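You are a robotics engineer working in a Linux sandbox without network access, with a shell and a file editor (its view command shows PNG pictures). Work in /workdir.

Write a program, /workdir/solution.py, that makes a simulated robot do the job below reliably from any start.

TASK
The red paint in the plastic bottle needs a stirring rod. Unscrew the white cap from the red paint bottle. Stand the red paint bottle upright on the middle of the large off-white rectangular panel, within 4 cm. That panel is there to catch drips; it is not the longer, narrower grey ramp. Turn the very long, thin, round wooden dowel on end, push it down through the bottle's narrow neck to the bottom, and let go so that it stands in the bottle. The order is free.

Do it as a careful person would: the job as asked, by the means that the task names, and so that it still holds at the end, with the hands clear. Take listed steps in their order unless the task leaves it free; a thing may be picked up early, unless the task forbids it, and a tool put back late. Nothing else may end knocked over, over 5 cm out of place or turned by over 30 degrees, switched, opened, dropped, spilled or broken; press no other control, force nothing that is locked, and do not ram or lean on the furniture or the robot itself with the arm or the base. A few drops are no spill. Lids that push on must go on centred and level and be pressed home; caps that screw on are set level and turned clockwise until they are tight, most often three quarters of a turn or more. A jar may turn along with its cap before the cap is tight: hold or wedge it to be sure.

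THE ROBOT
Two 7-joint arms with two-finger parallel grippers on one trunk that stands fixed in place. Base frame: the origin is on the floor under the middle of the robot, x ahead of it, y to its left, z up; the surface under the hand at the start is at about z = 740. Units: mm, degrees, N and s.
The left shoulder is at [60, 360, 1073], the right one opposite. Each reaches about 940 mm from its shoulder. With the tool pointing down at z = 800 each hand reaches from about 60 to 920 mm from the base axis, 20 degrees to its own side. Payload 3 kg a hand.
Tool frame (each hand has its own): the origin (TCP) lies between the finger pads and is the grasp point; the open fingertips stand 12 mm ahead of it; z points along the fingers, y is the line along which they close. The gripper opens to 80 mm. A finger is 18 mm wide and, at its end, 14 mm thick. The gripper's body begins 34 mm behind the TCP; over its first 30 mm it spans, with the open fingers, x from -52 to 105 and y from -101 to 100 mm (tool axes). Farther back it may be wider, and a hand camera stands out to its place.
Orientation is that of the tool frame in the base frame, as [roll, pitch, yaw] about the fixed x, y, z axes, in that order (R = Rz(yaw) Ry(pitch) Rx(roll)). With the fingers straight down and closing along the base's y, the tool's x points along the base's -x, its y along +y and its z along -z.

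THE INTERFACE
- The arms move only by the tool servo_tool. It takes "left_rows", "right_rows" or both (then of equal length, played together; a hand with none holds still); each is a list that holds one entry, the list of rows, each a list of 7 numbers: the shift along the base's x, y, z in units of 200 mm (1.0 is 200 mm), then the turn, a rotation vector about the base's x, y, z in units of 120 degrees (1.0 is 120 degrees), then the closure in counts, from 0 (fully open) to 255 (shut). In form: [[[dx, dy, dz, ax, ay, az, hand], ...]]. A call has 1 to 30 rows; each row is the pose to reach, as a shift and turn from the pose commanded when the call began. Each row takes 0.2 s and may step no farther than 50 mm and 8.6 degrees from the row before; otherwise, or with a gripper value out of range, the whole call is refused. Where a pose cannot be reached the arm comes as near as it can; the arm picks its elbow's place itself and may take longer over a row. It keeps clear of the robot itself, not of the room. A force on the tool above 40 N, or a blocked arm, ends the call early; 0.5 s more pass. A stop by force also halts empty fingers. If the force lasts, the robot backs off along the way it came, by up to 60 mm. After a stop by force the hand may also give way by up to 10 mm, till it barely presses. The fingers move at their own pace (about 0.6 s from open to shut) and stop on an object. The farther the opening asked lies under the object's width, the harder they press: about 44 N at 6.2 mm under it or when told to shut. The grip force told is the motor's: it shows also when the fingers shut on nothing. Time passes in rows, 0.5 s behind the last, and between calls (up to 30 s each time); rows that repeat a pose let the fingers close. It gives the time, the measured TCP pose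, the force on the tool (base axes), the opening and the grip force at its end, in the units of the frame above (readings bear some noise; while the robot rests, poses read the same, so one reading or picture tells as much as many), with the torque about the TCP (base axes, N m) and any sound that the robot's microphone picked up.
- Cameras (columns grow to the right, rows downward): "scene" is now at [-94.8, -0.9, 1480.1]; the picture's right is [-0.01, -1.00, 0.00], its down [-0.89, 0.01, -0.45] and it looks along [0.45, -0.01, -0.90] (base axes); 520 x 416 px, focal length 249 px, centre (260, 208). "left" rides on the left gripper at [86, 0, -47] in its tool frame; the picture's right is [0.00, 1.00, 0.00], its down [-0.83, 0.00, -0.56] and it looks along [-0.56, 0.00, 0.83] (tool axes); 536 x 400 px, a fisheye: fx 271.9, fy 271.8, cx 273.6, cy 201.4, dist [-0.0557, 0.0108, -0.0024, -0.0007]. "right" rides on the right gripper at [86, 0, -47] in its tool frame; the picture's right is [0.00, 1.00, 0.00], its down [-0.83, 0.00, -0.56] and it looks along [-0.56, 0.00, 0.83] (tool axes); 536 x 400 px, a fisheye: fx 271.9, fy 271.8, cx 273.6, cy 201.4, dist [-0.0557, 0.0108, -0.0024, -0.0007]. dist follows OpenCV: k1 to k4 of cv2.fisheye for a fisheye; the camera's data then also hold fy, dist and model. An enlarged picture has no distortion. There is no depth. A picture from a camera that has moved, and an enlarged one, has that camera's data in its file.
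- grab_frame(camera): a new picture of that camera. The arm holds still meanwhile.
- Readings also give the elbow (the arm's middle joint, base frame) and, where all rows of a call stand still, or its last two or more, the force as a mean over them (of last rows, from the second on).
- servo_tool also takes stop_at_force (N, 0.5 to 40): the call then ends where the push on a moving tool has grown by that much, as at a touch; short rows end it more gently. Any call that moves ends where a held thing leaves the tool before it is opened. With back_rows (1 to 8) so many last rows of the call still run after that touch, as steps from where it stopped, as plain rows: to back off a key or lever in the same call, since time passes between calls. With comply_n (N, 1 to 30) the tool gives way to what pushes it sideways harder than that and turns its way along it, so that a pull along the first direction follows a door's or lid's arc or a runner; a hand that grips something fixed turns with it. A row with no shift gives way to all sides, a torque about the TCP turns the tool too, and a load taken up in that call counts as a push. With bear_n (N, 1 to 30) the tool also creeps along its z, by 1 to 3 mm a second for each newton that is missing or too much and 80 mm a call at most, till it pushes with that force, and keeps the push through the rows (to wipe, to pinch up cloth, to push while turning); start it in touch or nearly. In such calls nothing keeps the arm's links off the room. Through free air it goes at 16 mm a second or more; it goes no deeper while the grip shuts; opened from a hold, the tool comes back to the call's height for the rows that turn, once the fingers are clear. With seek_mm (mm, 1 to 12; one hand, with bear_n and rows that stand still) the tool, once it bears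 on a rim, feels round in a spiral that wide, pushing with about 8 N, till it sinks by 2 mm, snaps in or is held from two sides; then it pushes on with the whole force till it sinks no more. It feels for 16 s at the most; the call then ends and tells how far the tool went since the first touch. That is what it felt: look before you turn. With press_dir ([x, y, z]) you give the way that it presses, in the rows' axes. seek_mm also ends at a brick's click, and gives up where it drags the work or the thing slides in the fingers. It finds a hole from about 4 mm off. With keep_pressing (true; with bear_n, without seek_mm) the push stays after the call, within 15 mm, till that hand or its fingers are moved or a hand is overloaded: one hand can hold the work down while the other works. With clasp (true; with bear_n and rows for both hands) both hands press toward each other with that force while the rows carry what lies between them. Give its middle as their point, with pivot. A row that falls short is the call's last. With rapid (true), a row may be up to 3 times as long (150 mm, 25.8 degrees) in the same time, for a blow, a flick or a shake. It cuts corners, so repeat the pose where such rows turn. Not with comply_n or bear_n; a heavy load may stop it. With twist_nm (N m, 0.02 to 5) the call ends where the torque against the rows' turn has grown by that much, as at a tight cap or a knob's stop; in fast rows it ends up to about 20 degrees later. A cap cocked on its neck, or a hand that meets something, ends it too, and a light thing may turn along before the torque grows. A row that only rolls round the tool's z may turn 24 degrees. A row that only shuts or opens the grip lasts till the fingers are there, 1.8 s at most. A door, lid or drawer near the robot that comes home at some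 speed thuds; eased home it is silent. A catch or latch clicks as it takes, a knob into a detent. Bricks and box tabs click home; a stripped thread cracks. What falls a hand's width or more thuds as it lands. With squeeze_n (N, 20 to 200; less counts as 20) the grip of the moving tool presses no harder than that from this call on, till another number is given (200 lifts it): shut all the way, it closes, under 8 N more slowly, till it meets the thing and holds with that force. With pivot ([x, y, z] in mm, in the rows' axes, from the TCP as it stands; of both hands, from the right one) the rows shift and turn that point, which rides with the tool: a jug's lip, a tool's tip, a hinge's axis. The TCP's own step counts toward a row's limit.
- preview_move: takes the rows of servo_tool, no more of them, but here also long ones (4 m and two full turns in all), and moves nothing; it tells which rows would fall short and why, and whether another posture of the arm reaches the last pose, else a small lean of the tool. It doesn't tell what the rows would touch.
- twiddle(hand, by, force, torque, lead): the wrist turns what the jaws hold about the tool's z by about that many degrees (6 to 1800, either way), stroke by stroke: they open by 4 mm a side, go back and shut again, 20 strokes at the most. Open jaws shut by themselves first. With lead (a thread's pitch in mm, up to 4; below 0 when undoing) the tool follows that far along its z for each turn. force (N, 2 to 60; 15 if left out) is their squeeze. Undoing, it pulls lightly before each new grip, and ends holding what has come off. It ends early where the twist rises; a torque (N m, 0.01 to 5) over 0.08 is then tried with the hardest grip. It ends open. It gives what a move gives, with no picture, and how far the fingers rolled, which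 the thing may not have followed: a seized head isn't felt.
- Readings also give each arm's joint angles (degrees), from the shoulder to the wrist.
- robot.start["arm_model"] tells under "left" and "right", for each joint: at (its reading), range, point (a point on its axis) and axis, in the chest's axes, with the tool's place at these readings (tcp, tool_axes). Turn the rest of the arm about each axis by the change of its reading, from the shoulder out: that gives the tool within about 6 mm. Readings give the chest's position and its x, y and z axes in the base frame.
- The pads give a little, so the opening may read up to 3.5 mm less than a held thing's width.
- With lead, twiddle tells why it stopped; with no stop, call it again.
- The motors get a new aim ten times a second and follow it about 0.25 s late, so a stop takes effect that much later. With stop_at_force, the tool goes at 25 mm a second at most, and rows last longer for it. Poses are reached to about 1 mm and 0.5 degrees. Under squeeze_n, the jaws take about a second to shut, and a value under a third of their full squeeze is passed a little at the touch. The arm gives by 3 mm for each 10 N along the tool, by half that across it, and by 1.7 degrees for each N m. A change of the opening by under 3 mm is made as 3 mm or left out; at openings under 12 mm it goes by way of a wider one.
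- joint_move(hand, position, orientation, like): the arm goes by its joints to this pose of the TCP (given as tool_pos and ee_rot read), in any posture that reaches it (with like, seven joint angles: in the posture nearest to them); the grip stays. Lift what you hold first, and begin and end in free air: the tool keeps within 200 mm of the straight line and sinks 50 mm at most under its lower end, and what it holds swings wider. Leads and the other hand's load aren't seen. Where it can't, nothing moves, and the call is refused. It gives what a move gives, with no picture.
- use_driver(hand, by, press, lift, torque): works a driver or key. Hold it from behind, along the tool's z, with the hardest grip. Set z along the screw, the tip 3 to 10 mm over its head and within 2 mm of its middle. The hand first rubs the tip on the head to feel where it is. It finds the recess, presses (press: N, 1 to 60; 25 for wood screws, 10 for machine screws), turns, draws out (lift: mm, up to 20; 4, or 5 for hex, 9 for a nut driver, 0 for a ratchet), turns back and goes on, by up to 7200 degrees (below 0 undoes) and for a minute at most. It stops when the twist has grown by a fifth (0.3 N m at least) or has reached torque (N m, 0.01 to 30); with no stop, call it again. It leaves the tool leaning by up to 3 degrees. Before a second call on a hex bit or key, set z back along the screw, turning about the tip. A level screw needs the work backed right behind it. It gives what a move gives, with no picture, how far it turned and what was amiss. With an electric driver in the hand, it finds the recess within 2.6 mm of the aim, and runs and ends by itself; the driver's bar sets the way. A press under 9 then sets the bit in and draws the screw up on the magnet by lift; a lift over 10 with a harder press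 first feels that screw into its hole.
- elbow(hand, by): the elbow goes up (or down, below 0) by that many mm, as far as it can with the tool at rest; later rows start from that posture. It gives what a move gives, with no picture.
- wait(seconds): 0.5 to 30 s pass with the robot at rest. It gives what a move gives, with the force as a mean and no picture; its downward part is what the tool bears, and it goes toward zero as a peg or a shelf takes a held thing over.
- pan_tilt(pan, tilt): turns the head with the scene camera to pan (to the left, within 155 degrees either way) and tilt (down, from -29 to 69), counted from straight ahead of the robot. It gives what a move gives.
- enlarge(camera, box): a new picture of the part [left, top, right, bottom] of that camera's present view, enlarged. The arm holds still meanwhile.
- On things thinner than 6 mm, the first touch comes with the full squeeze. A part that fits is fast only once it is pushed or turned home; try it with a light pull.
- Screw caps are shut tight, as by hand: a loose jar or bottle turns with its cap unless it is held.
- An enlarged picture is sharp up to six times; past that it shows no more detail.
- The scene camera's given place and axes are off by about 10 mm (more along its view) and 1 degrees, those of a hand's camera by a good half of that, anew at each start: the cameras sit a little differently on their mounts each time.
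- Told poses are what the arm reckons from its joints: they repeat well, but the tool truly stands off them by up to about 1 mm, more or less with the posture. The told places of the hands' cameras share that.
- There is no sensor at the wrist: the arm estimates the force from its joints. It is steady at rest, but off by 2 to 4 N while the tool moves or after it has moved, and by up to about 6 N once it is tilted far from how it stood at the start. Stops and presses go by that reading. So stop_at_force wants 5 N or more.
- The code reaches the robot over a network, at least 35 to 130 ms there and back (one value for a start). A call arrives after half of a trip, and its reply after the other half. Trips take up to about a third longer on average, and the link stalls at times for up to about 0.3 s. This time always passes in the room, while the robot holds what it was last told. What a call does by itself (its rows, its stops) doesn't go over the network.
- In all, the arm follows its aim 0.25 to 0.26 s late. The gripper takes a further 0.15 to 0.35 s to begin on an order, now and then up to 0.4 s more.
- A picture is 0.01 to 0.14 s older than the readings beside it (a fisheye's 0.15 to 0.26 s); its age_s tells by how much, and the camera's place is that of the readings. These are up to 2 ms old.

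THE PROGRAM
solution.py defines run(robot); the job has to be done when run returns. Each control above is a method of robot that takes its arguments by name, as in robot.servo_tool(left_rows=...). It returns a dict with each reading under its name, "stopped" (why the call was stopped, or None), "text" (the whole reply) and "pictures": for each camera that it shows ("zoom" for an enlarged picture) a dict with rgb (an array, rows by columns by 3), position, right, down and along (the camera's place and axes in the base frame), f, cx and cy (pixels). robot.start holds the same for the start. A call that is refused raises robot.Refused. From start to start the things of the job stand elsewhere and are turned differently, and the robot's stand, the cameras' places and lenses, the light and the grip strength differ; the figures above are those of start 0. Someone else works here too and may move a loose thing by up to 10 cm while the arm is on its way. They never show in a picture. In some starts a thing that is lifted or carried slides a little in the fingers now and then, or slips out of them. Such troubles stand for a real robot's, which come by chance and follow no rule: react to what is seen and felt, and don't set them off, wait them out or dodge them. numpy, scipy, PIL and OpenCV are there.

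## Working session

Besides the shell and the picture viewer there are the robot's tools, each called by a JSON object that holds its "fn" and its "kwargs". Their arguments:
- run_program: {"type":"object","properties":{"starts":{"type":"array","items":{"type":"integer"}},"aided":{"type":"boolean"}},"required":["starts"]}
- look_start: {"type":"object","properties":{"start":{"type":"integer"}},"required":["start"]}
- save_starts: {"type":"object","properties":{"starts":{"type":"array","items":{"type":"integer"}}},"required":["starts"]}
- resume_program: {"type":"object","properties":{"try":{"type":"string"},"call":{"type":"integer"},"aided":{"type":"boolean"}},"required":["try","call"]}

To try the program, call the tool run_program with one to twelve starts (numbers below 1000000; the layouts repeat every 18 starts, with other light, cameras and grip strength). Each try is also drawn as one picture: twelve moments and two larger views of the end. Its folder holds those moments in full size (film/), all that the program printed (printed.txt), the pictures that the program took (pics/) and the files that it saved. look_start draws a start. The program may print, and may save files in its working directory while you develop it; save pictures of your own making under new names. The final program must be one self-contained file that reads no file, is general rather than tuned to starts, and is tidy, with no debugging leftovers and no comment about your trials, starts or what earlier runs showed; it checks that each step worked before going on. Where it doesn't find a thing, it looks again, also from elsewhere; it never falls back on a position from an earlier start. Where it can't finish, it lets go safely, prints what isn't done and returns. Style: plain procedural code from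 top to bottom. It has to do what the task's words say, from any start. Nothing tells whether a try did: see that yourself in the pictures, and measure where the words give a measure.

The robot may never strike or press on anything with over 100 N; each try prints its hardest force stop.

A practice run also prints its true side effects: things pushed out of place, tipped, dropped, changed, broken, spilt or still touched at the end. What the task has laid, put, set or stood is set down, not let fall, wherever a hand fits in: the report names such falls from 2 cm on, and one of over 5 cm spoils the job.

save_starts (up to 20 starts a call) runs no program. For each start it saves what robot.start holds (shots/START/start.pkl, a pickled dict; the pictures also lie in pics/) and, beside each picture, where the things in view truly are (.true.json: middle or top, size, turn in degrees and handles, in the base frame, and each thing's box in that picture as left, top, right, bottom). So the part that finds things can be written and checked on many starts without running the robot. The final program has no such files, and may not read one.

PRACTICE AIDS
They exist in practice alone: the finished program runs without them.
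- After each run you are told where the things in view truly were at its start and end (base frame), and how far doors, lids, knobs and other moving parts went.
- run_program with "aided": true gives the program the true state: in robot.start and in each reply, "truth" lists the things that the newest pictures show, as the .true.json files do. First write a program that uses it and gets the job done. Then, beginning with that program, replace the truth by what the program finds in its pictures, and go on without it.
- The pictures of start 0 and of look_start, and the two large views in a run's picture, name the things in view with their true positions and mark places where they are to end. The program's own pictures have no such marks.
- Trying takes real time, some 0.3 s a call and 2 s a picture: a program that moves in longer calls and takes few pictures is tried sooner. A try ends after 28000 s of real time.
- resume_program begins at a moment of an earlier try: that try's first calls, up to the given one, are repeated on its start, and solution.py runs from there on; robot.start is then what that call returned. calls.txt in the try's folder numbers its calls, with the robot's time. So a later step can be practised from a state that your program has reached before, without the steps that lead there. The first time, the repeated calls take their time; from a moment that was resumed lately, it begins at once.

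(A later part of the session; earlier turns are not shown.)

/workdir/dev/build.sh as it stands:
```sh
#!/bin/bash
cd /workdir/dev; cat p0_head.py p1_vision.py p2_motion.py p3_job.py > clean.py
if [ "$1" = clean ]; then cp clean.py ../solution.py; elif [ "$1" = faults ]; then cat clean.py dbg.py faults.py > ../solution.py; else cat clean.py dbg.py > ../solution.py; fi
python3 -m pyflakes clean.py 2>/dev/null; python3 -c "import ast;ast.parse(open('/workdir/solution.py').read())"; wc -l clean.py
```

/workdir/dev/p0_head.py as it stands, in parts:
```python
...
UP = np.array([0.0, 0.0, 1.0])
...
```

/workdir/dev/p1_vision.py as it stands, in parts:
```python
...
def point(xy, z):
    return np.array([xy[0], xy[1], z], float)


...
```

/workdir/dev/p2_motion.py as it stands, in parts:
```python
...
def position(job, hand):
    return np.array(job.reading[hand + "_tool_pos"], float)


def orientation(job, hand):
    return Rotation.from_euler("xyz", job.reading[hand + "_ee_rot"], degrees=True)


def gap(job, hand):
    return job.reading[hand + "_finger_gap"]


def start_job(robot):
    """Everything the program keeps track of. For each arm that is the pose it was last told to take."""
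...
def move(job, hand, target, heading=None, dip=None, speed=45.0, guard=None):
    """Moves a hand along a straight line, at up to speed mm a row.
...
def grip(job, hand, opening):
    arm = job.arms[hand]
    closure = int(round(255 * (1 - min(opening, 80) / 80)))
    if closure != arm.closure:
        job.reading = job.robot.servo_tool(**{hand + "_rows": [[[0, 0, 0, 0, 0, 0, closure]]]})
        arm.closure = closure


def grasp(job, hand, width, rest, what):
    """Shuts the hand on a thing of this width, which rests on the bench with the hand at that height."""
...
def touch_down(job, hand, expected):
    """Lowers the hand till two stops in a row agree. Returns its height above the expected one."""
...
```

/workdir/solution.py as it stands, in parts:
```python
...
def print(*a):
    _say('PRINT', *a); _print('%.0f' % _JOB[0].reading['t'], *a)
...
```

```bash
cd /workdir; grep -c "passed its limit" runs/01[3-8]*/trace.txt | grep -v ":0"; for f in runs/01[3-8]*/trace.txt; do grep -B3 "touch_down (, right, 752" $f | grep "   r " | tail -1 | awk -v f=$f '{print f, $0}' | cut -c1-140; done
```

```text
runs/014_start17/trace.txt:1
runs/016_start9/trace.txt:1
runs/018_start113/trace.txt:2
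runs/018_start116/trace.txt:2
runs/013_start1/trace.txt  158.0   r [374.5, -266.5, 752.7] F[-0.3, 0.8, -1.6] gap 30.0 q 12 18 -3 163 -28 -2 -22 stopped in row 2 (right ha
runs/013_start4/trace.txt  140.5   r [424.5, -316.8, 752.3] F[-1.9, -1.8, 0.4] gap 30.0 q -24 23 19 153 -58 8 -9 stopped in row 2 (right han
runs/014_start13/trace.txt  163.8   r [474.2, -216.6, 752.0] F[-0.4, -0.9, 0.6] gap 30.0 q 0 26 13 144 -30 11 -17 stopped in row 2 (right ha
runs/014_start14/trace.txt  135.8   r [422.7, -215.2, 752.2] F[-0.3, -0.6, 0.7] gap 30.4 q -8 24 19 150 -50 10 0 stopped in row 3 (right han
runs/014_start17/trace.txt  140.2   r [423.2, -216.6, 752.5] F[-2.3, -1.4, 0.5] gap 30.5 q 0 23 12 151 -40 7 -7 stopped in row 3 (right hand
runs/014_start7/trace.txt  133.7   r [474.0, -215.5, 752.4] F[1.8, -1.6, 2.6] gap 30.0 q -1 26 14 144 -32 12 -16 stopped in row 3 (right han
runs/014_start8/trace.txt  143.6   r [423.5, -315.7, 752.5] F[-0.6, 1.9, 1.8] gap 30.6 q -13 21 9 155 -46 5 -17 stopped in row 2 (right hand
runs/014_start9/trace.txt  141.2   r [424.6, -266.9, 752.2] F[-6.4, -4.6, 18.5] gap 29.9 q 5 21 3 155 -23 3 -27 stopped in row 3 (right hand
runs/015_start0/trace.txt  143.1   r [425.6, -267.2, 752.3] F[1.9, 1.5, 0.0] gap 30.5 q -4 22 9 154 -40 5 -15 stopped in row 3 (right hand):
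runs/015_start10/trace.txt  147.6   r [425.6, -266.5, 752.4] F[0.8, -0.3, 1.7] gap 30.6 q 9 20 2 156 -11 2 -37 stopped in row 3 (right hand)
runs/015_start11/trace.txt  146.7   r [474.3, -265.1, 752.7] F[-0.5, -1.5, 0.2] gap 30.4 q -12 26 17 145 -39 11 -17 stopped in row 4 (right 
runs/015_start12/trace.txt  144.7   r [474.1, -317.3, 752.7] F[1.2, -0.2, 1.8] gap 29.8 q -11 24 11 148 -31 8 -31 stopped in row 4 (right ha
runs/015_start15/trace.txt  145.3   r [474.8, -311.2, 752.3] F[0.2, -0.8, -0.3] gap 30.5 q -12 24 12 147 -32 9 -29 stopped in row 4 (right h
runs/015_start16/trace.txt  157.4   r [404.3, -349.7, 752.6] F[-1.5, 0.5, 0.3] gap 29.9 q -12 20 3 158 -47 1 -20 stopped in row 2 (right han
runs/015_start2/trace.txt  310.7   r [422.1, -265.2, 752.4] F[-1.4, 0.2, 1.8] gap 30.3 q -112 -29 142 149 71 18 -96 stopped in row 3 (right 
runs/015_start3/trace.txt  142.2   r [424.3, -216.1, 752.5] F[0.5, -0.2, 1.2] gap 30.2 q 0 23 12 151 -40 7 -7 stopped in row 4 (right hand):
runs/015_start5/trace.txt  138.9   r [424.2, -265.2, 752.7] F[-0.1, -0.5, 0.8] gap 30.3 q -2 21 8 154 -39 5 -15 stopped in row 3 (right hand
runs/015_start6/trace.txt  141.6   r [424.6, -316.1, 752.2] F[-0.2, 0.4, 0.8] gap 29.6 q -5 21 4 156 -33 2 -27 stopped in row 2 (right hand)
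runs/016_start0/trace.txt  225.2   r [506.8, -262.3, 752.8] F[-0.2, 0.0, -1.3] gap 30.0 q -3 27 11 141 -23 13 -67 stopped in row 4 (right ha
runs/016_start1/trace.txt  217.5   r [448.5, -147.2, 752.6] F[0.9, -0.9, 0.5] gap 30.5 q 15 25 9 144 -21 10 -58 stopped in row 3 (right hand
runs/016_start13/trace.txt  183.5   r [473.4, -215.6, 752.4] F[-1.2, -0.4, 2.4] gap 30.0 q 0 26 12 144 -31 11 -17 stopped in row 2 (right ha
runs/016_start14/trace.txt  163.5   r [423.7, -215.7, 752.1] F[-1.0, -0.6, -1.3] gap 30.4 q -5 24 17 150 -47 9 -1 stopped in row 2 (right ha
runs/016_start15/trace.txt  192.4   r [473.1, -314.4, 752.2] F[0.5, -1.0, -0.3] gap 30.2 q -14 24 13 147 -35 10 -27 stopped in row 2 (right 
runs/016_start4/trace.txt  299.1   r [473.2, -170.7, 755.0] F[1.2, -0.2, -0.5] gap 30.7 q -33 41 47 137 -68 31 -30 stopped in row 3 (right h
runs/016_start7/trace.txt  192.2   r [487.3, -270.7, 752.2] F[0.1, -2.3, 2.2] gap 30.2 q 5 24 3 146 -11 9 -70 stopped in row 3 (right hand):
runs/016_start9/trace.txt  201.1   r [489.5, -207.3, 752.5] F[-1.4, 0.6, 0.9] gap 30.2 q 14 26 3 142 -7 11 -60 stopped in row 4 (right hand)
runs/017_start100/trace.txt  146.1   r [423.8, -264.2, 752.4] F[0.9, 0.7, 1.4] gap 30.1 q 1 21 5 155 -32 4 -21 stopped in row 5 (right hand)
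runs/017_start101/trace.txt  150.6   r [473.5, -266.3, 752.3] F[1.5, -0.7, 1.6] gap 30.0 q -14 26 18 145 -41 12 -16 stopped in row 3 (right 
runs/017_start102/trace.txt  151.9   r [472.0, -316.4, 752.3] F[-1.2, -0.6, 0.0] gap 29.6 q -10 24 10 148 -29 8 -32 stopped in row 5 (right 
runs/017_start103/trace.txt  174.3   r [474.8, -217.3, 752.3] F[-0.4, 0.2, 1.7] gap 30.4 q 0 26 13 144 -30 11 -18 stopped in row 5 (right ha
runs/017_start104/trace.txt  148.9   r [424.6, -215.6, 752.6] F[0.4, 0.9, -0.2] gap 29.6 q -7 24 18 150 -50 10 0 stopped in row 5 (right han
runs/017_start105/trace.txt  173.7   r [472.4, -318.4, 752.6] F[-0.4, -1.2, -2.7] gap 29.9 q -9 24 9 148 -28 8 -32 stopped in row 5 (right h
runs/017_start106/trace.txt  143.1   r [425.3, -265.6, 752.3] F[0.1, 0.0, 1.8] gap 29.9 q -5 22 10 153 -41 5 -14 stopped in row 5 (right han
runs/017_start107/trace.txt  151.2   r [424.6, -214.1, 752.7] F[0.0, -0.3, -0.8] gap 30.4 q -6 24 17 150 -47 9 -2 stopped in row 5 (right ha
runs/017_start108/trace.txt  144.4   r [424.6, -265.0, 752.5] F[0.1, -0.5, 0.5] gap 30.5 q -11 23 15 152 -50 7 -7 stopped in row 3 (right ha
runs/017_start109/trace.txt  146.4   r [373.7, -266.2, 752.4] F[0.0, 0.4, 0.8] gap 30.5 q 9 19 -2 162 -41 -1 -12 stopped in row 5 (right han
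runs/017_start110/trace.txt  122.2   r [423.6, -265.1, 752.4] F[-2.6, -2.4, -1.5] gap 30.4 q -8 22 12 153 -47 7 -10 stopped in row 5 (right 
runs/017_start111/trace.txt  152.1   r [424.3, -216.5, 752.0] F[-0.6, 1.0, 1.4] gap 29.9 q -2 23 14 151 -44 8 -5 stopped in row 5 (right han
runs/018_start112/trace.txt  236.9   r [509.5, -192.7, 752.2] F[-2.2, -1.2, 1.4] gap 30.0 q -22 36 35 134 -54 24 -15 stopped in row 5 (right
runs/018_start113/trace.txt  170.2   r [424.9, -264.8, 752.2] F[1.4, -0.1, 0.9] gap 29.7 q -19 24 22 151 -58 10 -1 stopped in row 5 (right h
runs/018_start114/trace.txt  240.2   r [416.3, -328.8, 752.4] F[-1.7, 0.0, -0.1] gap 29.7 q -15 21 9 156 -49 4 -16 stopped in row 2 (right h
runs/018_start115/trace.txt  142.5   r [475.6, -216.2, 752.9] F[0.2, 0.0, 1.2] gap 30.1 q -4 26 16 143 -36 12 -13 stopped in row 5 (right ha
runs/018_start116/trace.txt  274.5   r [425.9, -308.9, 752.3] F[1.6, -0.3, 2.1] gap 29.6 q -28 24 23 152 -61 10 -7 stopped in row 5 (right h
runs/018_start117/trace.txt  168.0   r [423.9, -267.4, 752.1] F[-0.9, -1.1, 5.0] gap 30.4 q 7 20 2 156 -18 2 -31 stopped in row 5 (right han
runs/018_start118/trace.txt  242.5   r [418.5, -261.2, 752.3] F[-1.5, 1.1, 1.1] gap 30.1 q -23 25 25 151 -63 12 2 stopped in row 5 (right ha
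runs/018_start119/trace.txt  145.8   r [474.6, -267.0, 752.4] F[-0.3, 0.1, 2.7] gap 29.9 q -1 24 9 147 -24 9 -29 stopped in row 5 (right han
```

```bash
cd /workdir; for s in 112 113 114 115 116 117 118 119; do echo "== $s"; sed -n '/FAULT dowel/,$p' runs/018_start$s/trace.txt | grep -v -E "^ *[0-9.]+   [rl] " | grep -E "PRINT|see_dowel|find_dowel|choose_dowel|PIC.*(dowel<|look_for)" | sed -E 's/bottle\[[^]]*\] t[0-9]+ panel\[[^]]*\] t0//; s/lid\[.*//' | head -16 | cut -c1-170; done
```

```text
== 112
 162.7 PRINT FAULT dowel [ -10.4 -132.5  343.5] 77 8
 166.4 PRINT Setback: dropped.
 176.0 PIC 19 search<look_for_dowel  dowel[542.0, -85.0, 793.0] t69 
 176.0 find_dowel  -> None < search
 177.8 PIC 20 search<look_for_dowel  dowel[542.0, -85.0, 793.0] t69 
 177.8 find_dowel  -> ([ 501.2 -210.8], [631.8  57.6]) < search
 177.8 choose_dowel_grip  -> ([ 512.3 -187.9], 244.04, 115.00) < pick_dowel
 184.3 PIC 21 see_dowel<w  dowel[542.0, -86.0, 793.0] t69 
 184.3 see_dowel (, [ 512.3 -187.9], 244.04, 115.00, 25) -> ([ 510.2 -187. ], 252.90) < pinch_dowel
 186.7 PIC 22 see_dowel<w  dowel[542.0, -86.0, 793.0] t69 
 186.7 see_dowel RAISED the dowel is not where it was
 186.7 PRINT Setback: the dowel is not where it was.
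 197.9 PIC 23 search<look_for_dowel  dowel[542.0, -87.0, 793.0] t69 
 197.9 find_dowel  -> ([ 500.9 -213.8], [605.1  48.8]) < search
 197.9 choose_dowel_grip  -> ([ 510.3 -190.1], 248.35, 115.00) < pick_dowel
 204.9 PIC 24 see_dowel<w  dowel[542.0, -88.0, 792.0] t69 
== 113
 188.0 PRINT FAULT dowel [ -38.8 -105.3  343.5] 95 11
 192.1 PRINT Setback: dropped.
 201.3 PIC 22 search<look_for_dowel  dowel[414.0, 55.0, 808.0] t62 
 201.3 find_dowel  -> None < search
 202.6 PIC 23 search<look_for_dowel  dowel[414.0, 55.0, 808.0] t62 
 202.6 find_dowel  -> None < search
 204.3 PIC 24 search<look_for_dowel  dowel[414.0, 55.0, 808.0] t62 
 204.3 find_dowel  -> None < search
 207.2 PIC 25 search<look_for_dowel  dowel[414.0, 55.0, 808.0] t62 
 207.2 find_dowel  -> None < search
 209.1 PIC 26 search<look_for_dowel  dowel[414.0, 55.0, 808.0] t62 
 209.1 find_dowel  -> None < search
 210.8 PRINT Setback: the dowel is not to be seen.
 212.2 PIC 27 search<look_for_dowel  dowel[414.0, 55.0, 808.0] t62 
 212.2 find_dowel  -> None < search
 213.6 PIC 28 search<look_for_dowel  dowel[414.0, 55.0, 808.0] t62 
== 114
 163.0 PRINT FAULT dowel [ -11.9 -104.3  343.5] 72 12
 166.7 PRINT Setback: dropped.
 176.7 PIC 19 search<look_for_dowel  dowel[564.0, -34.0, 742.0] t90 
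 176.7 find_dowel  -> ([ 523.2 -174.1], [595.1  86.2]) < search
 176.7 choose_dowel_grip  -> ([ 530.  -149.5], 254.57, 115.00) < pick_dowel
 183.6 PIC 20 see_dowel<w  dowel[564.0, -34.0, 742.0] t90 
 183.6 see_dowel (, [ 530.  -149.5], 254.57, 115.00, 25) -> ([ 533.8 -146.4], 254.52) < pinch_dowel
 186.0 PIC 21 see_dowel<w  dowel[564.0, -34.0, 742.0] t90 
 186.0 see_dowel (, [ 533.8 -146.4], 254.52, 115.00, 8) -> ([ 534.  -143.4], 254.53) < pinch_dowel
 193.5 PIC 22 see_dowel<w  dowel[564.0, -34.0, 742.0] t90 
 193.5 see_dowel (, [ 534.  -143.4], 254.53, 115.00, 7) -> ([ 534.1 -143.4], 254.50) < pinch_dowel
 224.2 PIC 23 search<look_for_dowel  dowel[442.0, -284.0, 742.0] t90 
 224.2 find_dowel  -> ([ 366.5 -409. ], [ 510.3 -163.7]) < search
 224.2 choose_dowel_grip  -> ([ 412.3 -330.9], 239.62, 50.00) < pick_dowel
 230.8 PIC 24 see_dowel<w  dowel[442.0, -284.0, 742.0] t90 
 230.8 see_dowel (, [ 412.3 -330.9], 239.62, 50.00, 25) -> ([ 416.6 -328.7], 239.41) < pinch_dowel
== 115
 160.9 PRINT FAULT dowel [  41.  -102.2  343.5] 109 9
 164.8 PRINT Setback: dropped.
 173.6 PIC 18 search<look_for_dowel  dowel[525.0, 8.0, 829.0] t51 
 173.6 find_dowel  -> None < search
 175.1 PIC 19 search<look_for_dowel  dowel[525.0, 7.0, 829.0] t52 
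 175.1 find_dowel  -> None < search
 176.9 PIC 20 search<look_for_dowel  dowel[525.0, 7.0, 829.0] t52 
 176.9 find_dowel  -> None < search
 179.7 PIC 21 search<look_for_dowel  dowel[525.0, 6.0, 829.0] t52 
 179.7 find_dowel  -> None < search
 181.6 PIC 22 search<look_for_dowel  dowel[525.0, 6.0, 829.0] t52 
 181.6 find_dowel  -> None < search
 183.4 PRINT Setback: the dowel is not to be seen.
 185.2 PIC 23 search<look_for_dowel  dowel[526.0, 5.0, 828.0] t52 
 185.2 find_dowel  -> None < search
 186.5 PIC 24 search<look_for_dowel  dowel[526.0, 5.0, 828.0] t52 
== 116
 195.5 PRINT FAULT dowel [ -9.3 -98.  343.5] 107 14
 199.4 PRINT Setback: dropped.
 208.3 PIC 24 search<look_for_dowel  dowel[398.0, 18.0, 795.0] t68 
 208.3 find_dowel  -> None < search
 210.1 PIC 25 search<look_for_dowel  dowel[398.0, 18.0, 795.0] t68 
 210.1 find_dowel  -> None < search
 211.9 PIC 26 search<look_for_dowel  dowel[398.0, 17.0, 794.0] t68 
 211.9 find_dowel  -> ([ 407.8 -113.6], [395.5 179.2]) < search
 211.9 choose_dowel_grip  -> ([406.9 -93.1], 272.42, 120.00) < pick_dowel
 219.7 PIC 27 see_dowel<w  dowel[398.0, 15.0, 794.0] t68 
 219.7 see_dowel (, [406.9 -93.1], 272.42, 120.00, 25) -> ([405.9 -94.5], 274.57) < pinch_dowel
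 222.1 PIC 28 see_dowel<w  dowel[398.0, 15.0, 794.0] t69 
 222.1 see_dowel (, [405.9 -94.5], 274.57, 120.00, 8) -> ([403.6 -93.3], 276.68) < pinch_dowel
 228.9 PIC 29 see_dowel<w  dowel[398.0, 13.0, 794.0] t69 
 228.9 see_dowel (, [403.6 -93.3], 276.68, 120.00, 7) -> ([402.6 -94.7], 276.85) < pinch_dowel
 258.7 PIC 30 search<look_for_dowel  dowel[452.0, -265.0, 742.0] t90 
== 117
 186.5 PRINT FAULT dowel [ -19.2 -115.9  343.5] 108 11
 190.8 PRINT Setback: dropped.
 199.9 PIC 24 search<look_for_dowel  dowel[428.0, 28.0, 803.0] t74 
 199.9 find_dowel  -> None < search
 201.2 PIC 25 search<look_for_dowel  dowel[428.0, 27.0, 803.0] t74 
 201.2 find_dowel  -> None < search
 203.0 PIC 26 search<look_for_dowel  dowel[428.0, 27.0, 803.0] t74 
 203.0 find_dowel  -> ([ 469.7 -106.5], [394.  182.9]) < search
 203.0 choose_dowel_grip  -> ([463.3 -81.8], 284.67, 115.00) < pick_dowel
 211.1 PIC 27 see_dowel<w  dowel[428.0, 26.0, 803.0] t74 
 211.1 see_dowel (, [463.3 -81.8], 284.67, 115.00, 25) -> ([459.5 -71.6], 287.18) < pinch_dowel
 213.5 PRINT Setback: the right hand does not reach its place.
 229.4 PIC 28 search<look_for_dowel  dowel[430.0, 24.0, 802.0] t74 
 229.4 find_dowel  -> None < search
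 231.6 PIC 29 search<look_for_dowel  dowel[430.0, 24.0, 802.0] t74 
 231.6 find_dowel  -> None < search
== 118
 167.2 PRINT FAULT dowel [ -45.9 -120.8  343.5] 109 14
 171.1 PRINT Setback: dropped.
 179.9 PIC 20 search<look_for_dowel  dowel[375.0, 55.0, 742.0] t90 
 179.9 find_dowel  -> ([433.2 -68.9], [310.1 190.6]) < search
 179.9 choose_dowel_grip  -> ([422.3 -45.8], 295.38, 115.00) < pick_dowel
 188.6 PIC 21 see_dowel<w  dowel[375.0, 55.0, 742.0] t90 
 188.6 see_dowel (, [422.3 -45.8], 295.38, 115.00, 25) -> ([423.7 -51.9], 295.65) < pinch_dowel
 190.9 PIC 22 see_dowel<w  dowel[375.0, 55.0, 742.0] t90 
 190.9 see_dowel (, [423.7 -51.9], 295.65, 115.00, 8) -> ([423.  -48.5], 295.97) < pinch_dowel
 197.2 PIC 23 see_dowel<w  dowel[375.0, 55.0, 742.0] t90 
 197.2 see_dowel (, [423.  -48.5], 295.97, 115.00, 7) -> ([423.1 -47.7], 295.62) < pinch_dowel
 226.8 PIC 24 search<look_for_dowel  dowel[444.0, -215.0, 742.0] t90 
 226.8 find_dowel  -> ([ 371.8 -335.1], [513.5 -88.6]) < search
 226.8 choose_dowel_grip  -> ([ 416.9 -256.6], 240.10, 50.00) < pick_dowel
 233.3 PIC 25 see_dowel<w  dowel[444.0, -215.0, 742.0] t90 
 233.3 see_dowel (, [ 416.9 -256.6], 240.10, 50.00, 25) -> ([ 417.5 -260.6], 240.12) < pinch_dowel
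== 119
 163.4 PRINT FAULT dowel [ -41.2 -132.8  343.5] 91 13
 167.3 PRINT Setback: dropped.
 176.9 PIC 19 search<look_for_dowel  dowel[458.0, 23.0, 806.0] t63 
 176.9 find_dowel  -> None < search
 178.4 PIC 20 search<look_for_dowel  dowel[458.0, 23.0, 806.0] t63 
 178.4 find_dowel  -> None < search
 180.2 PIC 21 search<look_for_dowel  dowel[458.0, 23.0, 806.0] t63 
 180.2 find_dowel  -> None < search
 183.1 PIC 22 search<look_for_dowel  dowel[458.0, 23.0, 806.0] t63 
 183.1 find_dowel  -> None < search
 185.0 PIC 23 search<look_for_dowel  dowel[458.0, 23.0, 806.0] t63 
 185.0 find_dowel  -> None < search
 186.8 PRINT Setback: the dowel is not to be seen.
 188.3 PIC 24 search<look_for_dowel  dowel[458.0, 23.0, 806.0] t63 
 188.3 find_dowel  -> None < search
 189.9 PIC 25 search<look_for_dowel  dowel[458.0, 23.0, 806.0] t63 
```

```bash
cd /workdir; grep -n "" runs/018_start116/calls.txt | sed -n 1,5p | cut -c1-200; grep -E " 14[0-9]\.[0-9]| 15[0-2]\.[0-9]" runs/018_start116/calls.txt | cut -c1-160
```

```text
1:1 2.5 s servo_tool
2:2 2.6 s grab_frame
3:3 5.1 s servo_tool
4:4 5.2 s grab_frame
5:5 7.8 s servo_tool
87 140.0 s grab_frame
88 142.3 s servo_tool
89 142.4 s grab_frame
90 143.6 s servo_tool
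91 145.6 s servo_tool
92 147.8 s servo_tool
93 149.0 s servo_tool
94 149.1 s grab_frame
95 150.2 s servo_tool
96 151.0 s servo_tool
97 152.3 s servo_tool
```

```bash
cd /workdir; cat > dev/exp_touch.py <<'EOF'


def run(robot):
    job = start_job(robot)
    arm = job.arms["right"]
    arm.closure = int(round(255 * (1 - 30 / 80)))
    place = arm.position[:2].copy()
    stops = []
    class Spy:
        def __getattr__(s, n):
            def call(**k):
                r = getattr(robot, n)(**k)
                if r.get("stopped") and "passed its limit" in r["stopped"]:
                    stops.append(n)
                return r
            return call
    job.robot = Spy()
    rest = 752.0
    for variant in (0, 0.5, 0, 0.5, 0, 0.5, 0, 0.5, 0, 0.5, 0, 0.5, 0, 0.5, 0, 0.5):
        stops.clear()
        move(job, "right", point(place, 800), speed=20, guard=None)
        move(job, "right", point(place, rest + 9), speed=10)
        a = touch_down(job, "right", rest)
        n1 = len(stops)
        if variant:
            move(job, "right", arm.position + variant * UP)
        z = position(job, "right")[2]
        grip(job, "right", 0)
        n2 = len(stops) - n1
        g = gap(job, "right"); f = job.reading["right_ft_force"]
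        grip(job, "right", 30)
        print(variant, "touch %.1f" % a, "z", z, "stops touch/close/open", n1, n2, len(stops) - n1 - n2, "gap", g, f, [round(q) for q in job.reading["right_joint angles"]])
EOF
cat dev/p0_head.py dev/p1_vision.py dev/p2_motion.py dev/exp_touch.py > solution.py
```

```text
(no output)
```

{"fn": "resume_program", "kwargs": {"try": "018_start116", "call": 90, "aided": true}}

```text
start 116: the program ran to its end; ended at 337 s after 127 calls; force stops 2, the hardest at 40 N; side effects: paint red is still touched; picture: runs/019_start116/film.png
truly, at the start (base frame, mm): red paint bottle middle [564.0, -103.0, 806.0], turned 85.0 degrees; spare floor panel middle [414.0, 382.0, 744.0], turned -178.0 degrees; wooden dowel middle [450.0, -272.0, 742.0], turned -30.0 degrees; lid middle [564.0, -103.0, 862.0], turned 85.0 degrees; spare wheel middle [670.0, -295.0, 751.0], turned -90.0 degrees; model timber middle [735.0, -188.0, 747.0], turned -85.0 degrees; model skip middle [680.0, -45.0, 763.0], turned 0.0 degrees; model timber middle [750.0, -210.0, 747.0], turned -86.0 degrees; far cab door middle [549.0, -595.0, 899.0], turned to 0.0 degrees (shut 0.0, open 80.0); green battery middle [680.0, -400.0, 750.0], turned -86.0 degrees; model timber middle [760.0, -125.0, 747.0], turned -104.0 degrees; model pallet middle [775.0, -305.0, 745.0], turned -99.0 degrees
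truly, at the end (base frame, mm): red paint bottle middle [480.0, 39.0, 807.0], turned 85.0 degrees; spare floor panel middle [414.0, 382.0, 744.0], turned -178.0 degrees; wooden dowel middle [449.0, -272.0, 742.0], turned -29.0 degrees; lid middle [460.0, -71.0, 754.0], turned -30.0 degrees; model skip middle [680.0, -45.0, 763.0], turned 0.0 degrees; stray screw middle [641.0, -231.0, 742.0], turned 20.0 degrees; spare wheel middle [670.0, -295.0, 751.0], turned -90.0 degrees; green battery middle [680.0, -400.0, 750.0], turned -86.0 degrees; truck front wheels middle [462.0, -615.0, 783.0], turned to -0.0 degrees (shut 0.0, open 360.0); yellow duster middle [773.0, 106.0, 740.0], its own corners [[673.0, 210.0, 741.0], [667.0, 12.0, 741.0], [866.0, 6.0, 742.0], [872.0, 203.0, 741.0]], 100% lying open; near cab door middle [375.0, -595.0, 899.0], turned to 0.0 degrees (shut 0.0, open 80.0); model timber middle [760.0, -125.0, 747.0], turned -104.0 degrees; cup of nuts middle [805.0, -35.0, 770.0], turned -90.0 degrees; model timber middle [735.0, -188.0, 747.0], turned -85.0 degrees; model timber middle [750.0, -210.0, 747.0], turned -86.0 degrees; model pallet middle [775.0, -305.0, 745.0], turned -99.0 degrees
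truly, parts that move: far cab door turns from 0 (shut) to 80 (open) degrees: 0 at the start, 0 to 0 on the way, 0 at the end; near cab door turns from 0 (shut) to 80 (open) degrees: 0 at the start, 0 to 0 on the way, 0 at the end; truck front wheels turns from 0 (shut) to 360 (open) degrees: -0 at the start, -0 to -0 on the way, -0 at the end
0 touch 0.4 z 752.4 stops touch/close/open 0 0 0 gap 3.8 [0.5, 0.3, -0.5] [-9, 21, 7, 156, -39, 4, -24]
0.5 touch 0.4 z 752.4 stops touch/close/open 0 0 0 gap 3.8 [1.4, 1.3, 0.3] [-9, 21, 7, 156, -39, 4, -24]
0 touch 0.3 z 752.3 stops touch/close/open 0 0 0 gap 3.8 [0.2, -0.2, 2.1] [-10, 21, 7, 156, -40, 4, -24]
0.5 touch 0.4 z 752.4 stops touch/close/open 0 0 0 gap 3.8 [-1.3, 0.9, 7.0] [-10, 21, 8, 156, -40, 5, -23]
0 touch 0.1 z 752.1 stops touch/close/open 0 0 0 gap 3.8 [2.2, 0.4, 0.9] [-10, 21, 8, 156, -40, 4, -23]
0.5 touch 0.3 z 752.5 stops touch/close/open 1 0 0 gap 3.8 [1.5, 1.2, -0.6] [-11, 21, 8, 156, -40, 4, -24]
0 touch 0.4 z 752.4 stops touch/close/open 0 1 0 gap 25.5 [1.9, 0.6, 0.1] [-11, 21, 8, 156, -41, 5, -23]
0.5 touch 0.3 z 752.3 stops touch/close/open 0 0 0 gap 3.8 [1.9, 1.2, 0.3] [-11, 21, 8, 156, -41, 4, -22]
0 touch 0.1 z 752.1 stops touch/close/open 0 0 0 gap 3.8 [1.6, -0.2, 0.9] [-11, 21, 8, 156, -42, 4, -22]
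0.5 touch 0.4 z 752.4 stops touch/close/open 0 0 0 gap 3.8 [2.4, -0.2, 0.8] [-11, 21, 8, 155, -42, 4, -22]
0 touch 0.3 z 752.3 stops touch/close/open 0 0 0 gap 3.8 [2.3, 1.0, 1.9] [-11, 22, 8, 155, -42, 5, -22]
0.5 touch 0.4 z 752.4 stops touch/close/open 0 0 0 gap 3.8 [1.2, -0.2, 1.2] [-11, 22, 9, 155, -43, 5, -22]
0 touch 0.4 z 752.4 stops touch/close/open 0 0 0 gap 3.8 [1.9, -0.6, 2.2] [-12, 22, 9, 155, -43, 5, -22]
0.5 touch 0.4 z 752.4 stops touch/close/open 0 0 0 gap 3.8 [2.2, -0.1, 0.7] [-12, 22, 9, 155, -43, 5, -21]
0 touch 0.3 z 752.3 stops touch/close/open 0 0 0 gap 3.8 [0.9, 0.0, 0.8] [-12, 22, 9, 155, -43, 5, -21]
0.5 touch 0.5 z 752.5 stops touch/close/open 0 0 0 gap 3.8 [-0.2, 0.2, 0.4] [-12, 22, 9, 155, -44, 5, -21]
```

```bash
cd /workdir; python3 - <<'EOF'
import pickle
L=pickle.load(open('runs/018_start116/log.pkl','rb'))
print(L[19]['st']['text'][:900])
print([ (l['st'].get('stopped')) for l in L if l['st'].get('stopped')])
EOF
sed -i 's/for variant in (.*/for variant in (1.0,) * 14:/' dev/exp_touch.py
sed -i 's/        n1 = len(stops)/        n1 = len(stops); z0 = position(job, "right")[2]/; s/"z", z,/"z", z0, z, position(job, "right")[2],/' dev/exp_touch.py
cat dev/p0_head.py dev/p1_vision.py dev/p2_motion.py dev/exp_touch.py > solution.py
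```

```text
t: 149.0
left_tool_pos: [480.3, 40.2, 797.8]
left_ee_rot: [10.1, -90.0, 80.1]
left_ft_force: [-1.7, 0.9, -1.7]
left_wrist_torque: [-0.1, 0.15, -0.22]
left_finger_gap: 63.1
left_grasp_force: 42.1
left_joint angles: [14.7, 42.6, 0.8, 127.6, 105.1, 86.7, 9.3]
left_elbow: [324.9, 289.1, 1250.0]
right_tool_pos: [424.0, -315.7, 752.4]
right_ee_rot: [-179.9, -0.3, -119.3]
right_ft_force: [2.7, -0.2, 0.3]
right_wrist_torque: [0.01, 0.11, -0.07]
right_finger_gap: 30.0
right_grasp_force: 0.1
right_joint angles: [-7.8, 21.1, 6.0, 156.0, -38.4, 3.9, -24.5]
right_elbow: [248.9, -376.8, 1338.1]
right joints allow a turn about the tool's z of: [220.0, -210.0]
chest position: [-0.0, 0.0, 1073.1]
chest axes: [[1.0, 0.0, 0.0], [0.0, 1.0, 0.0], [0.0, 0.0, 1.0]]
head pan, tilt: [1.0, 45.5]
stopped in row 3 (right hand): the force on the tool changed by as much as was asked; the commanded pose now lies on th
["stopped in row 3 (right hand): the force on the tool changed by as much as was asked; the commanded pose now lies on the row's line, as far along as the tool got", "stopped in row 5 (right hand): the force on the tool changed by as much as was asked; the commanded pose now lies on the row's line, as far along as the tool got", "stopped in row 5 (right hand): the force on the tool changed by as much as was asked; the commanded pose now lies on the row's line, as far along as the tool got", "stopped in row 5 (right hand): the force on the tool changed by as much as was asked; the commanded pose now lies on the row's line, as far along as the tool got"]
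```

{"fn": "resume_program", "kwargs": {"try": "018_start116", "call": 90, "aided": true}}

```text
start 116: the program ran to its end; ended at 318 s after 118 calls; force stops 0; side effects: paint red is still touched; picture: runs/020_start116/film.png
truly, at the start (base frame, mm): red paint bottle middle [564.0, -103.0, 806.0], turned 85.0 degrees; spare floor panel middle [414.0, 382.0, 744.0], turned -178.0 degrees; wooden dowel middle [450.0, -272.0, 742.0], turned -30.0 degrees; lid middle [564.0, -103.0, 862.0], turned 85.0 degrees; spare wheel middle [670.0, -295.0, 751.0], turned -90.0 degrees; model timber middle [735.0, -188.0, 747.0], turned -85.0 degrees; model skip middle [680.0, -45.0, 763.0], turned 0.0 degrees; model timber middle [750.0, -210.0, 747.0], turned -86.0 degrees; far cab door middle [549.0, -595.0, 899.0], turned to 0.0 degrees (shut 0.0, open 80.0); green battery middle [680.0, -400.0, 750.0], turned -86.0 degrees; model timber middle [760.0, -125.0, 747.0], turned -104.0 degrees; model pallet middle [775.0, -305.0, 745.0], turned -99.0 degrees
truly, at the end (base frame, mm): red paint bottle middle [480.0, 39.0, 807.0], turned 85.0 degrees; spare floor panel middle [414.0, 382.0, 744.0], turned -178.0 degrees; wooden dowel middle [450.0, -270.0, 742.0], turned -29.0 degrees; lid middle [460.0, -71.0, 754.0], turned -30.0 degrees; stray screw middle [632.0, -107.0, 742.0], turned -106.0 degrees; model skip middle [680.0, -45.0, 763.0], turned 0.0 degrees; stray screw middle [641.0, -231.0, 742.0], turned 20.0 degrees; spare wheel middle [670.0, -295.0, 751.0], turned -90.0 degrees; green battery middle [680.0, -400.0, 750.0], turned -86.0 degrees; truck front wheels middle [462.0, -615.0, 783.0], turned to -0.0 degrees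 (shut 0.0, open 360.0); yellow duster middle [773.0, 106.0, 740.0], its own corners [[673.0, 210.0, 741.0], [667.0, 12.0, 741.0], [866.0, 6.0, 742.0], [872.0, 203.0, 741.0]], 100% lying open; near cab door middle [375.0, -595.0, 899.0], turned to 0.0 degrees (shut 0.0, open 80.0); model timber middle [760.0, -125.0, 747.0], turned -104.0 degrees; cup of nuts middle [805.0, -35.0, 770.0], turned -90.0 degrees; model timber middle [735.0, -188.0, 747.0], turned -85.0 degrees; far cab door middle [549.0, -595.0, 899.0], turned to 0.0 degrees (shut 0.0, open 80.0)
truly, parts that move: far cab door turns from 0 (shut) to 80 (open) degrees: 0 at the start, 0 to 0 on the way, 0 at the end; truck front wheels turns from 0 (shut) to 360 (open) degrees: -0 at the start, -0 to -0 on the way, -0 at the end; near cab door turns from 0 (shut) to 80 (open) degrees: 0 at the start, 0 to 0 on the way, 0 at the end
1.0 touch 0.4 z 752.4 753.6 753.6 stops touch/close/open 0 0 0 gap 3.8 [0.8, 0.7, 0.8] [-9, 21, 7, 156, -39, 4, -25]
1.0 touch 0.5 z 752.5 753.6 753.6 stops touch/close/open 0 0 0 gap 3.8 [1.6, -0.1, 0.3] [-10, 21, 7, 156, -39, 4, -24]
1.0 touch 0.3 z 752.3 753.5 753.4 stops touch/close/open 0 0 0 gap 3.8 [1.3, 0.7, 1.8] [-10, 21, 7, 156, -40, 4, -24]
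1.0 touch 0.3 z 752.3 753.4 753.3 stops touch/close/open 0 0 0 gap 3.8 [1.2, -0.8, 1.6] [-10, 21, 8, 156, -40, 4, -24]
1.0 touch 0.2 z 752.2 753.4 753.4 stops touch/close/open 0 0 0 gap 3.8 [2.3, -0.5, 1.5] [-10, 21, 8, 156, -40, 4, -24]
1.0 touch 0.3 z 752.3 753.5 753.4 stops touch/close/open 0 0 0 gap 3.8 [1.5, 1.1, 0.3] [-10, 21, 8, 156, -41, 4, -23]
1.0 touch 0.3 z 752.3 753.6 753.6 stops touch/close/open 0 0 0 gap 3.8 [0.0, 1.0, 2.0] [-11, 21, 8, 156, -41, 4, -23]
1.0 touch 0.3 z 752.3 753.4 753.3 stops touch/close/open 0 0 0 gap 3.8 [1.3, 1.1, 0.2] [-11, 21, 8, 156, -41, 4, -22]
1.0 touch 0.2 z 752.2 753.5 753.5 stops touch/close/open 0 0 0 gap 3.8 [1.4, 1.9, 0.6] [-11, 21, 8, 156, -42, 5, -22]
1.0 touch 0.4 z 752.4 753.4 753.4 stops touch/close/open 0 0 0 gap 3.8 [1.6, 0.8, 1.2] [-11, 21, 8, 156, -42, 5, -22]
1.0 touch 0.3 z 752.3 753.3 753.3 stops touch/close/open 0 0 0 gap 3.8 [2.0, 1.0, 1.1] [-11, 21, 8, 156, -42, 5, -22]
1.0 touch 0.2 z 752.2 753.4 753.4 stops touch/close/open 0 0 0 gap 3.8 [2.1, -0.4, 1.7] [-11, 21, 9, 156, -43, 5, -22]
1.0 touch 0.6 z 752.6 753.5 753.5 stops touch/close/open 0 0 0 gap 3.8 [0.3, 0.8, 0.8] [-12, 21, 9, 155, -43, 5, -22]
1.0 touch 0.5 z 752.5 753.4 753.4 stops touch/close/open 0 0 0 gap 3.8 [1.8, 0.2, 1.2] [-12, 21, 9, 155, -43, 5, -21]
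```

```bash
cd /workdir; python3 - <<'EOF'
p='dev/p2_motion.py'
s=open(p).read()
s=s.replace('''        job.reading = job.robot.servo_tool(**{hand + "_rows": [[[0, 0, 0, 0, 0, 0, closure]]]})
        arm.closure = closure
''','''        job.reading = job.robot.servo_tool(**{hand + "_rows": [[[0, 0, 0, 0, 0, 0, closure]]]})
        arm.closure = closure
        if job.reading["stopped"]:
            arm.position, arm.orientation = position(job, hand), orientation(job, hand)
''')
open(p,'w').write(s)
EOF
dev/build.sh clean; awk 'length>118{print FILENAME": "FNR": "length}' solution.py; grep -n -i -E "truth|debug|trial|start [0-9]|open\(" solution.py; python3 - <<'EOF'
import re,ast
s=open('/workdir/solution.py').read()
t=ast.parse(s)
names=[n.name for n in t.body if isinstance(n,(ast.FunctionDef,ast.ClassDef))]
for n in t.body:
    if isinstance(n,ast.Assign):
        for x in ast.walk(n.targets[0]):
            if isinstance(x,ast.Name): names.append(x.id)
print([n for n in names if len(re.findall(r'\b'+n+r'\b',s))<2])
EOF
```

```text
1003 clean.py
solution.py: 1003: 119
150:                for trial in (best + size * step, best - size * step):
151:                    value = score(trial)
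153:                        best, top = trial, value
['run']
```

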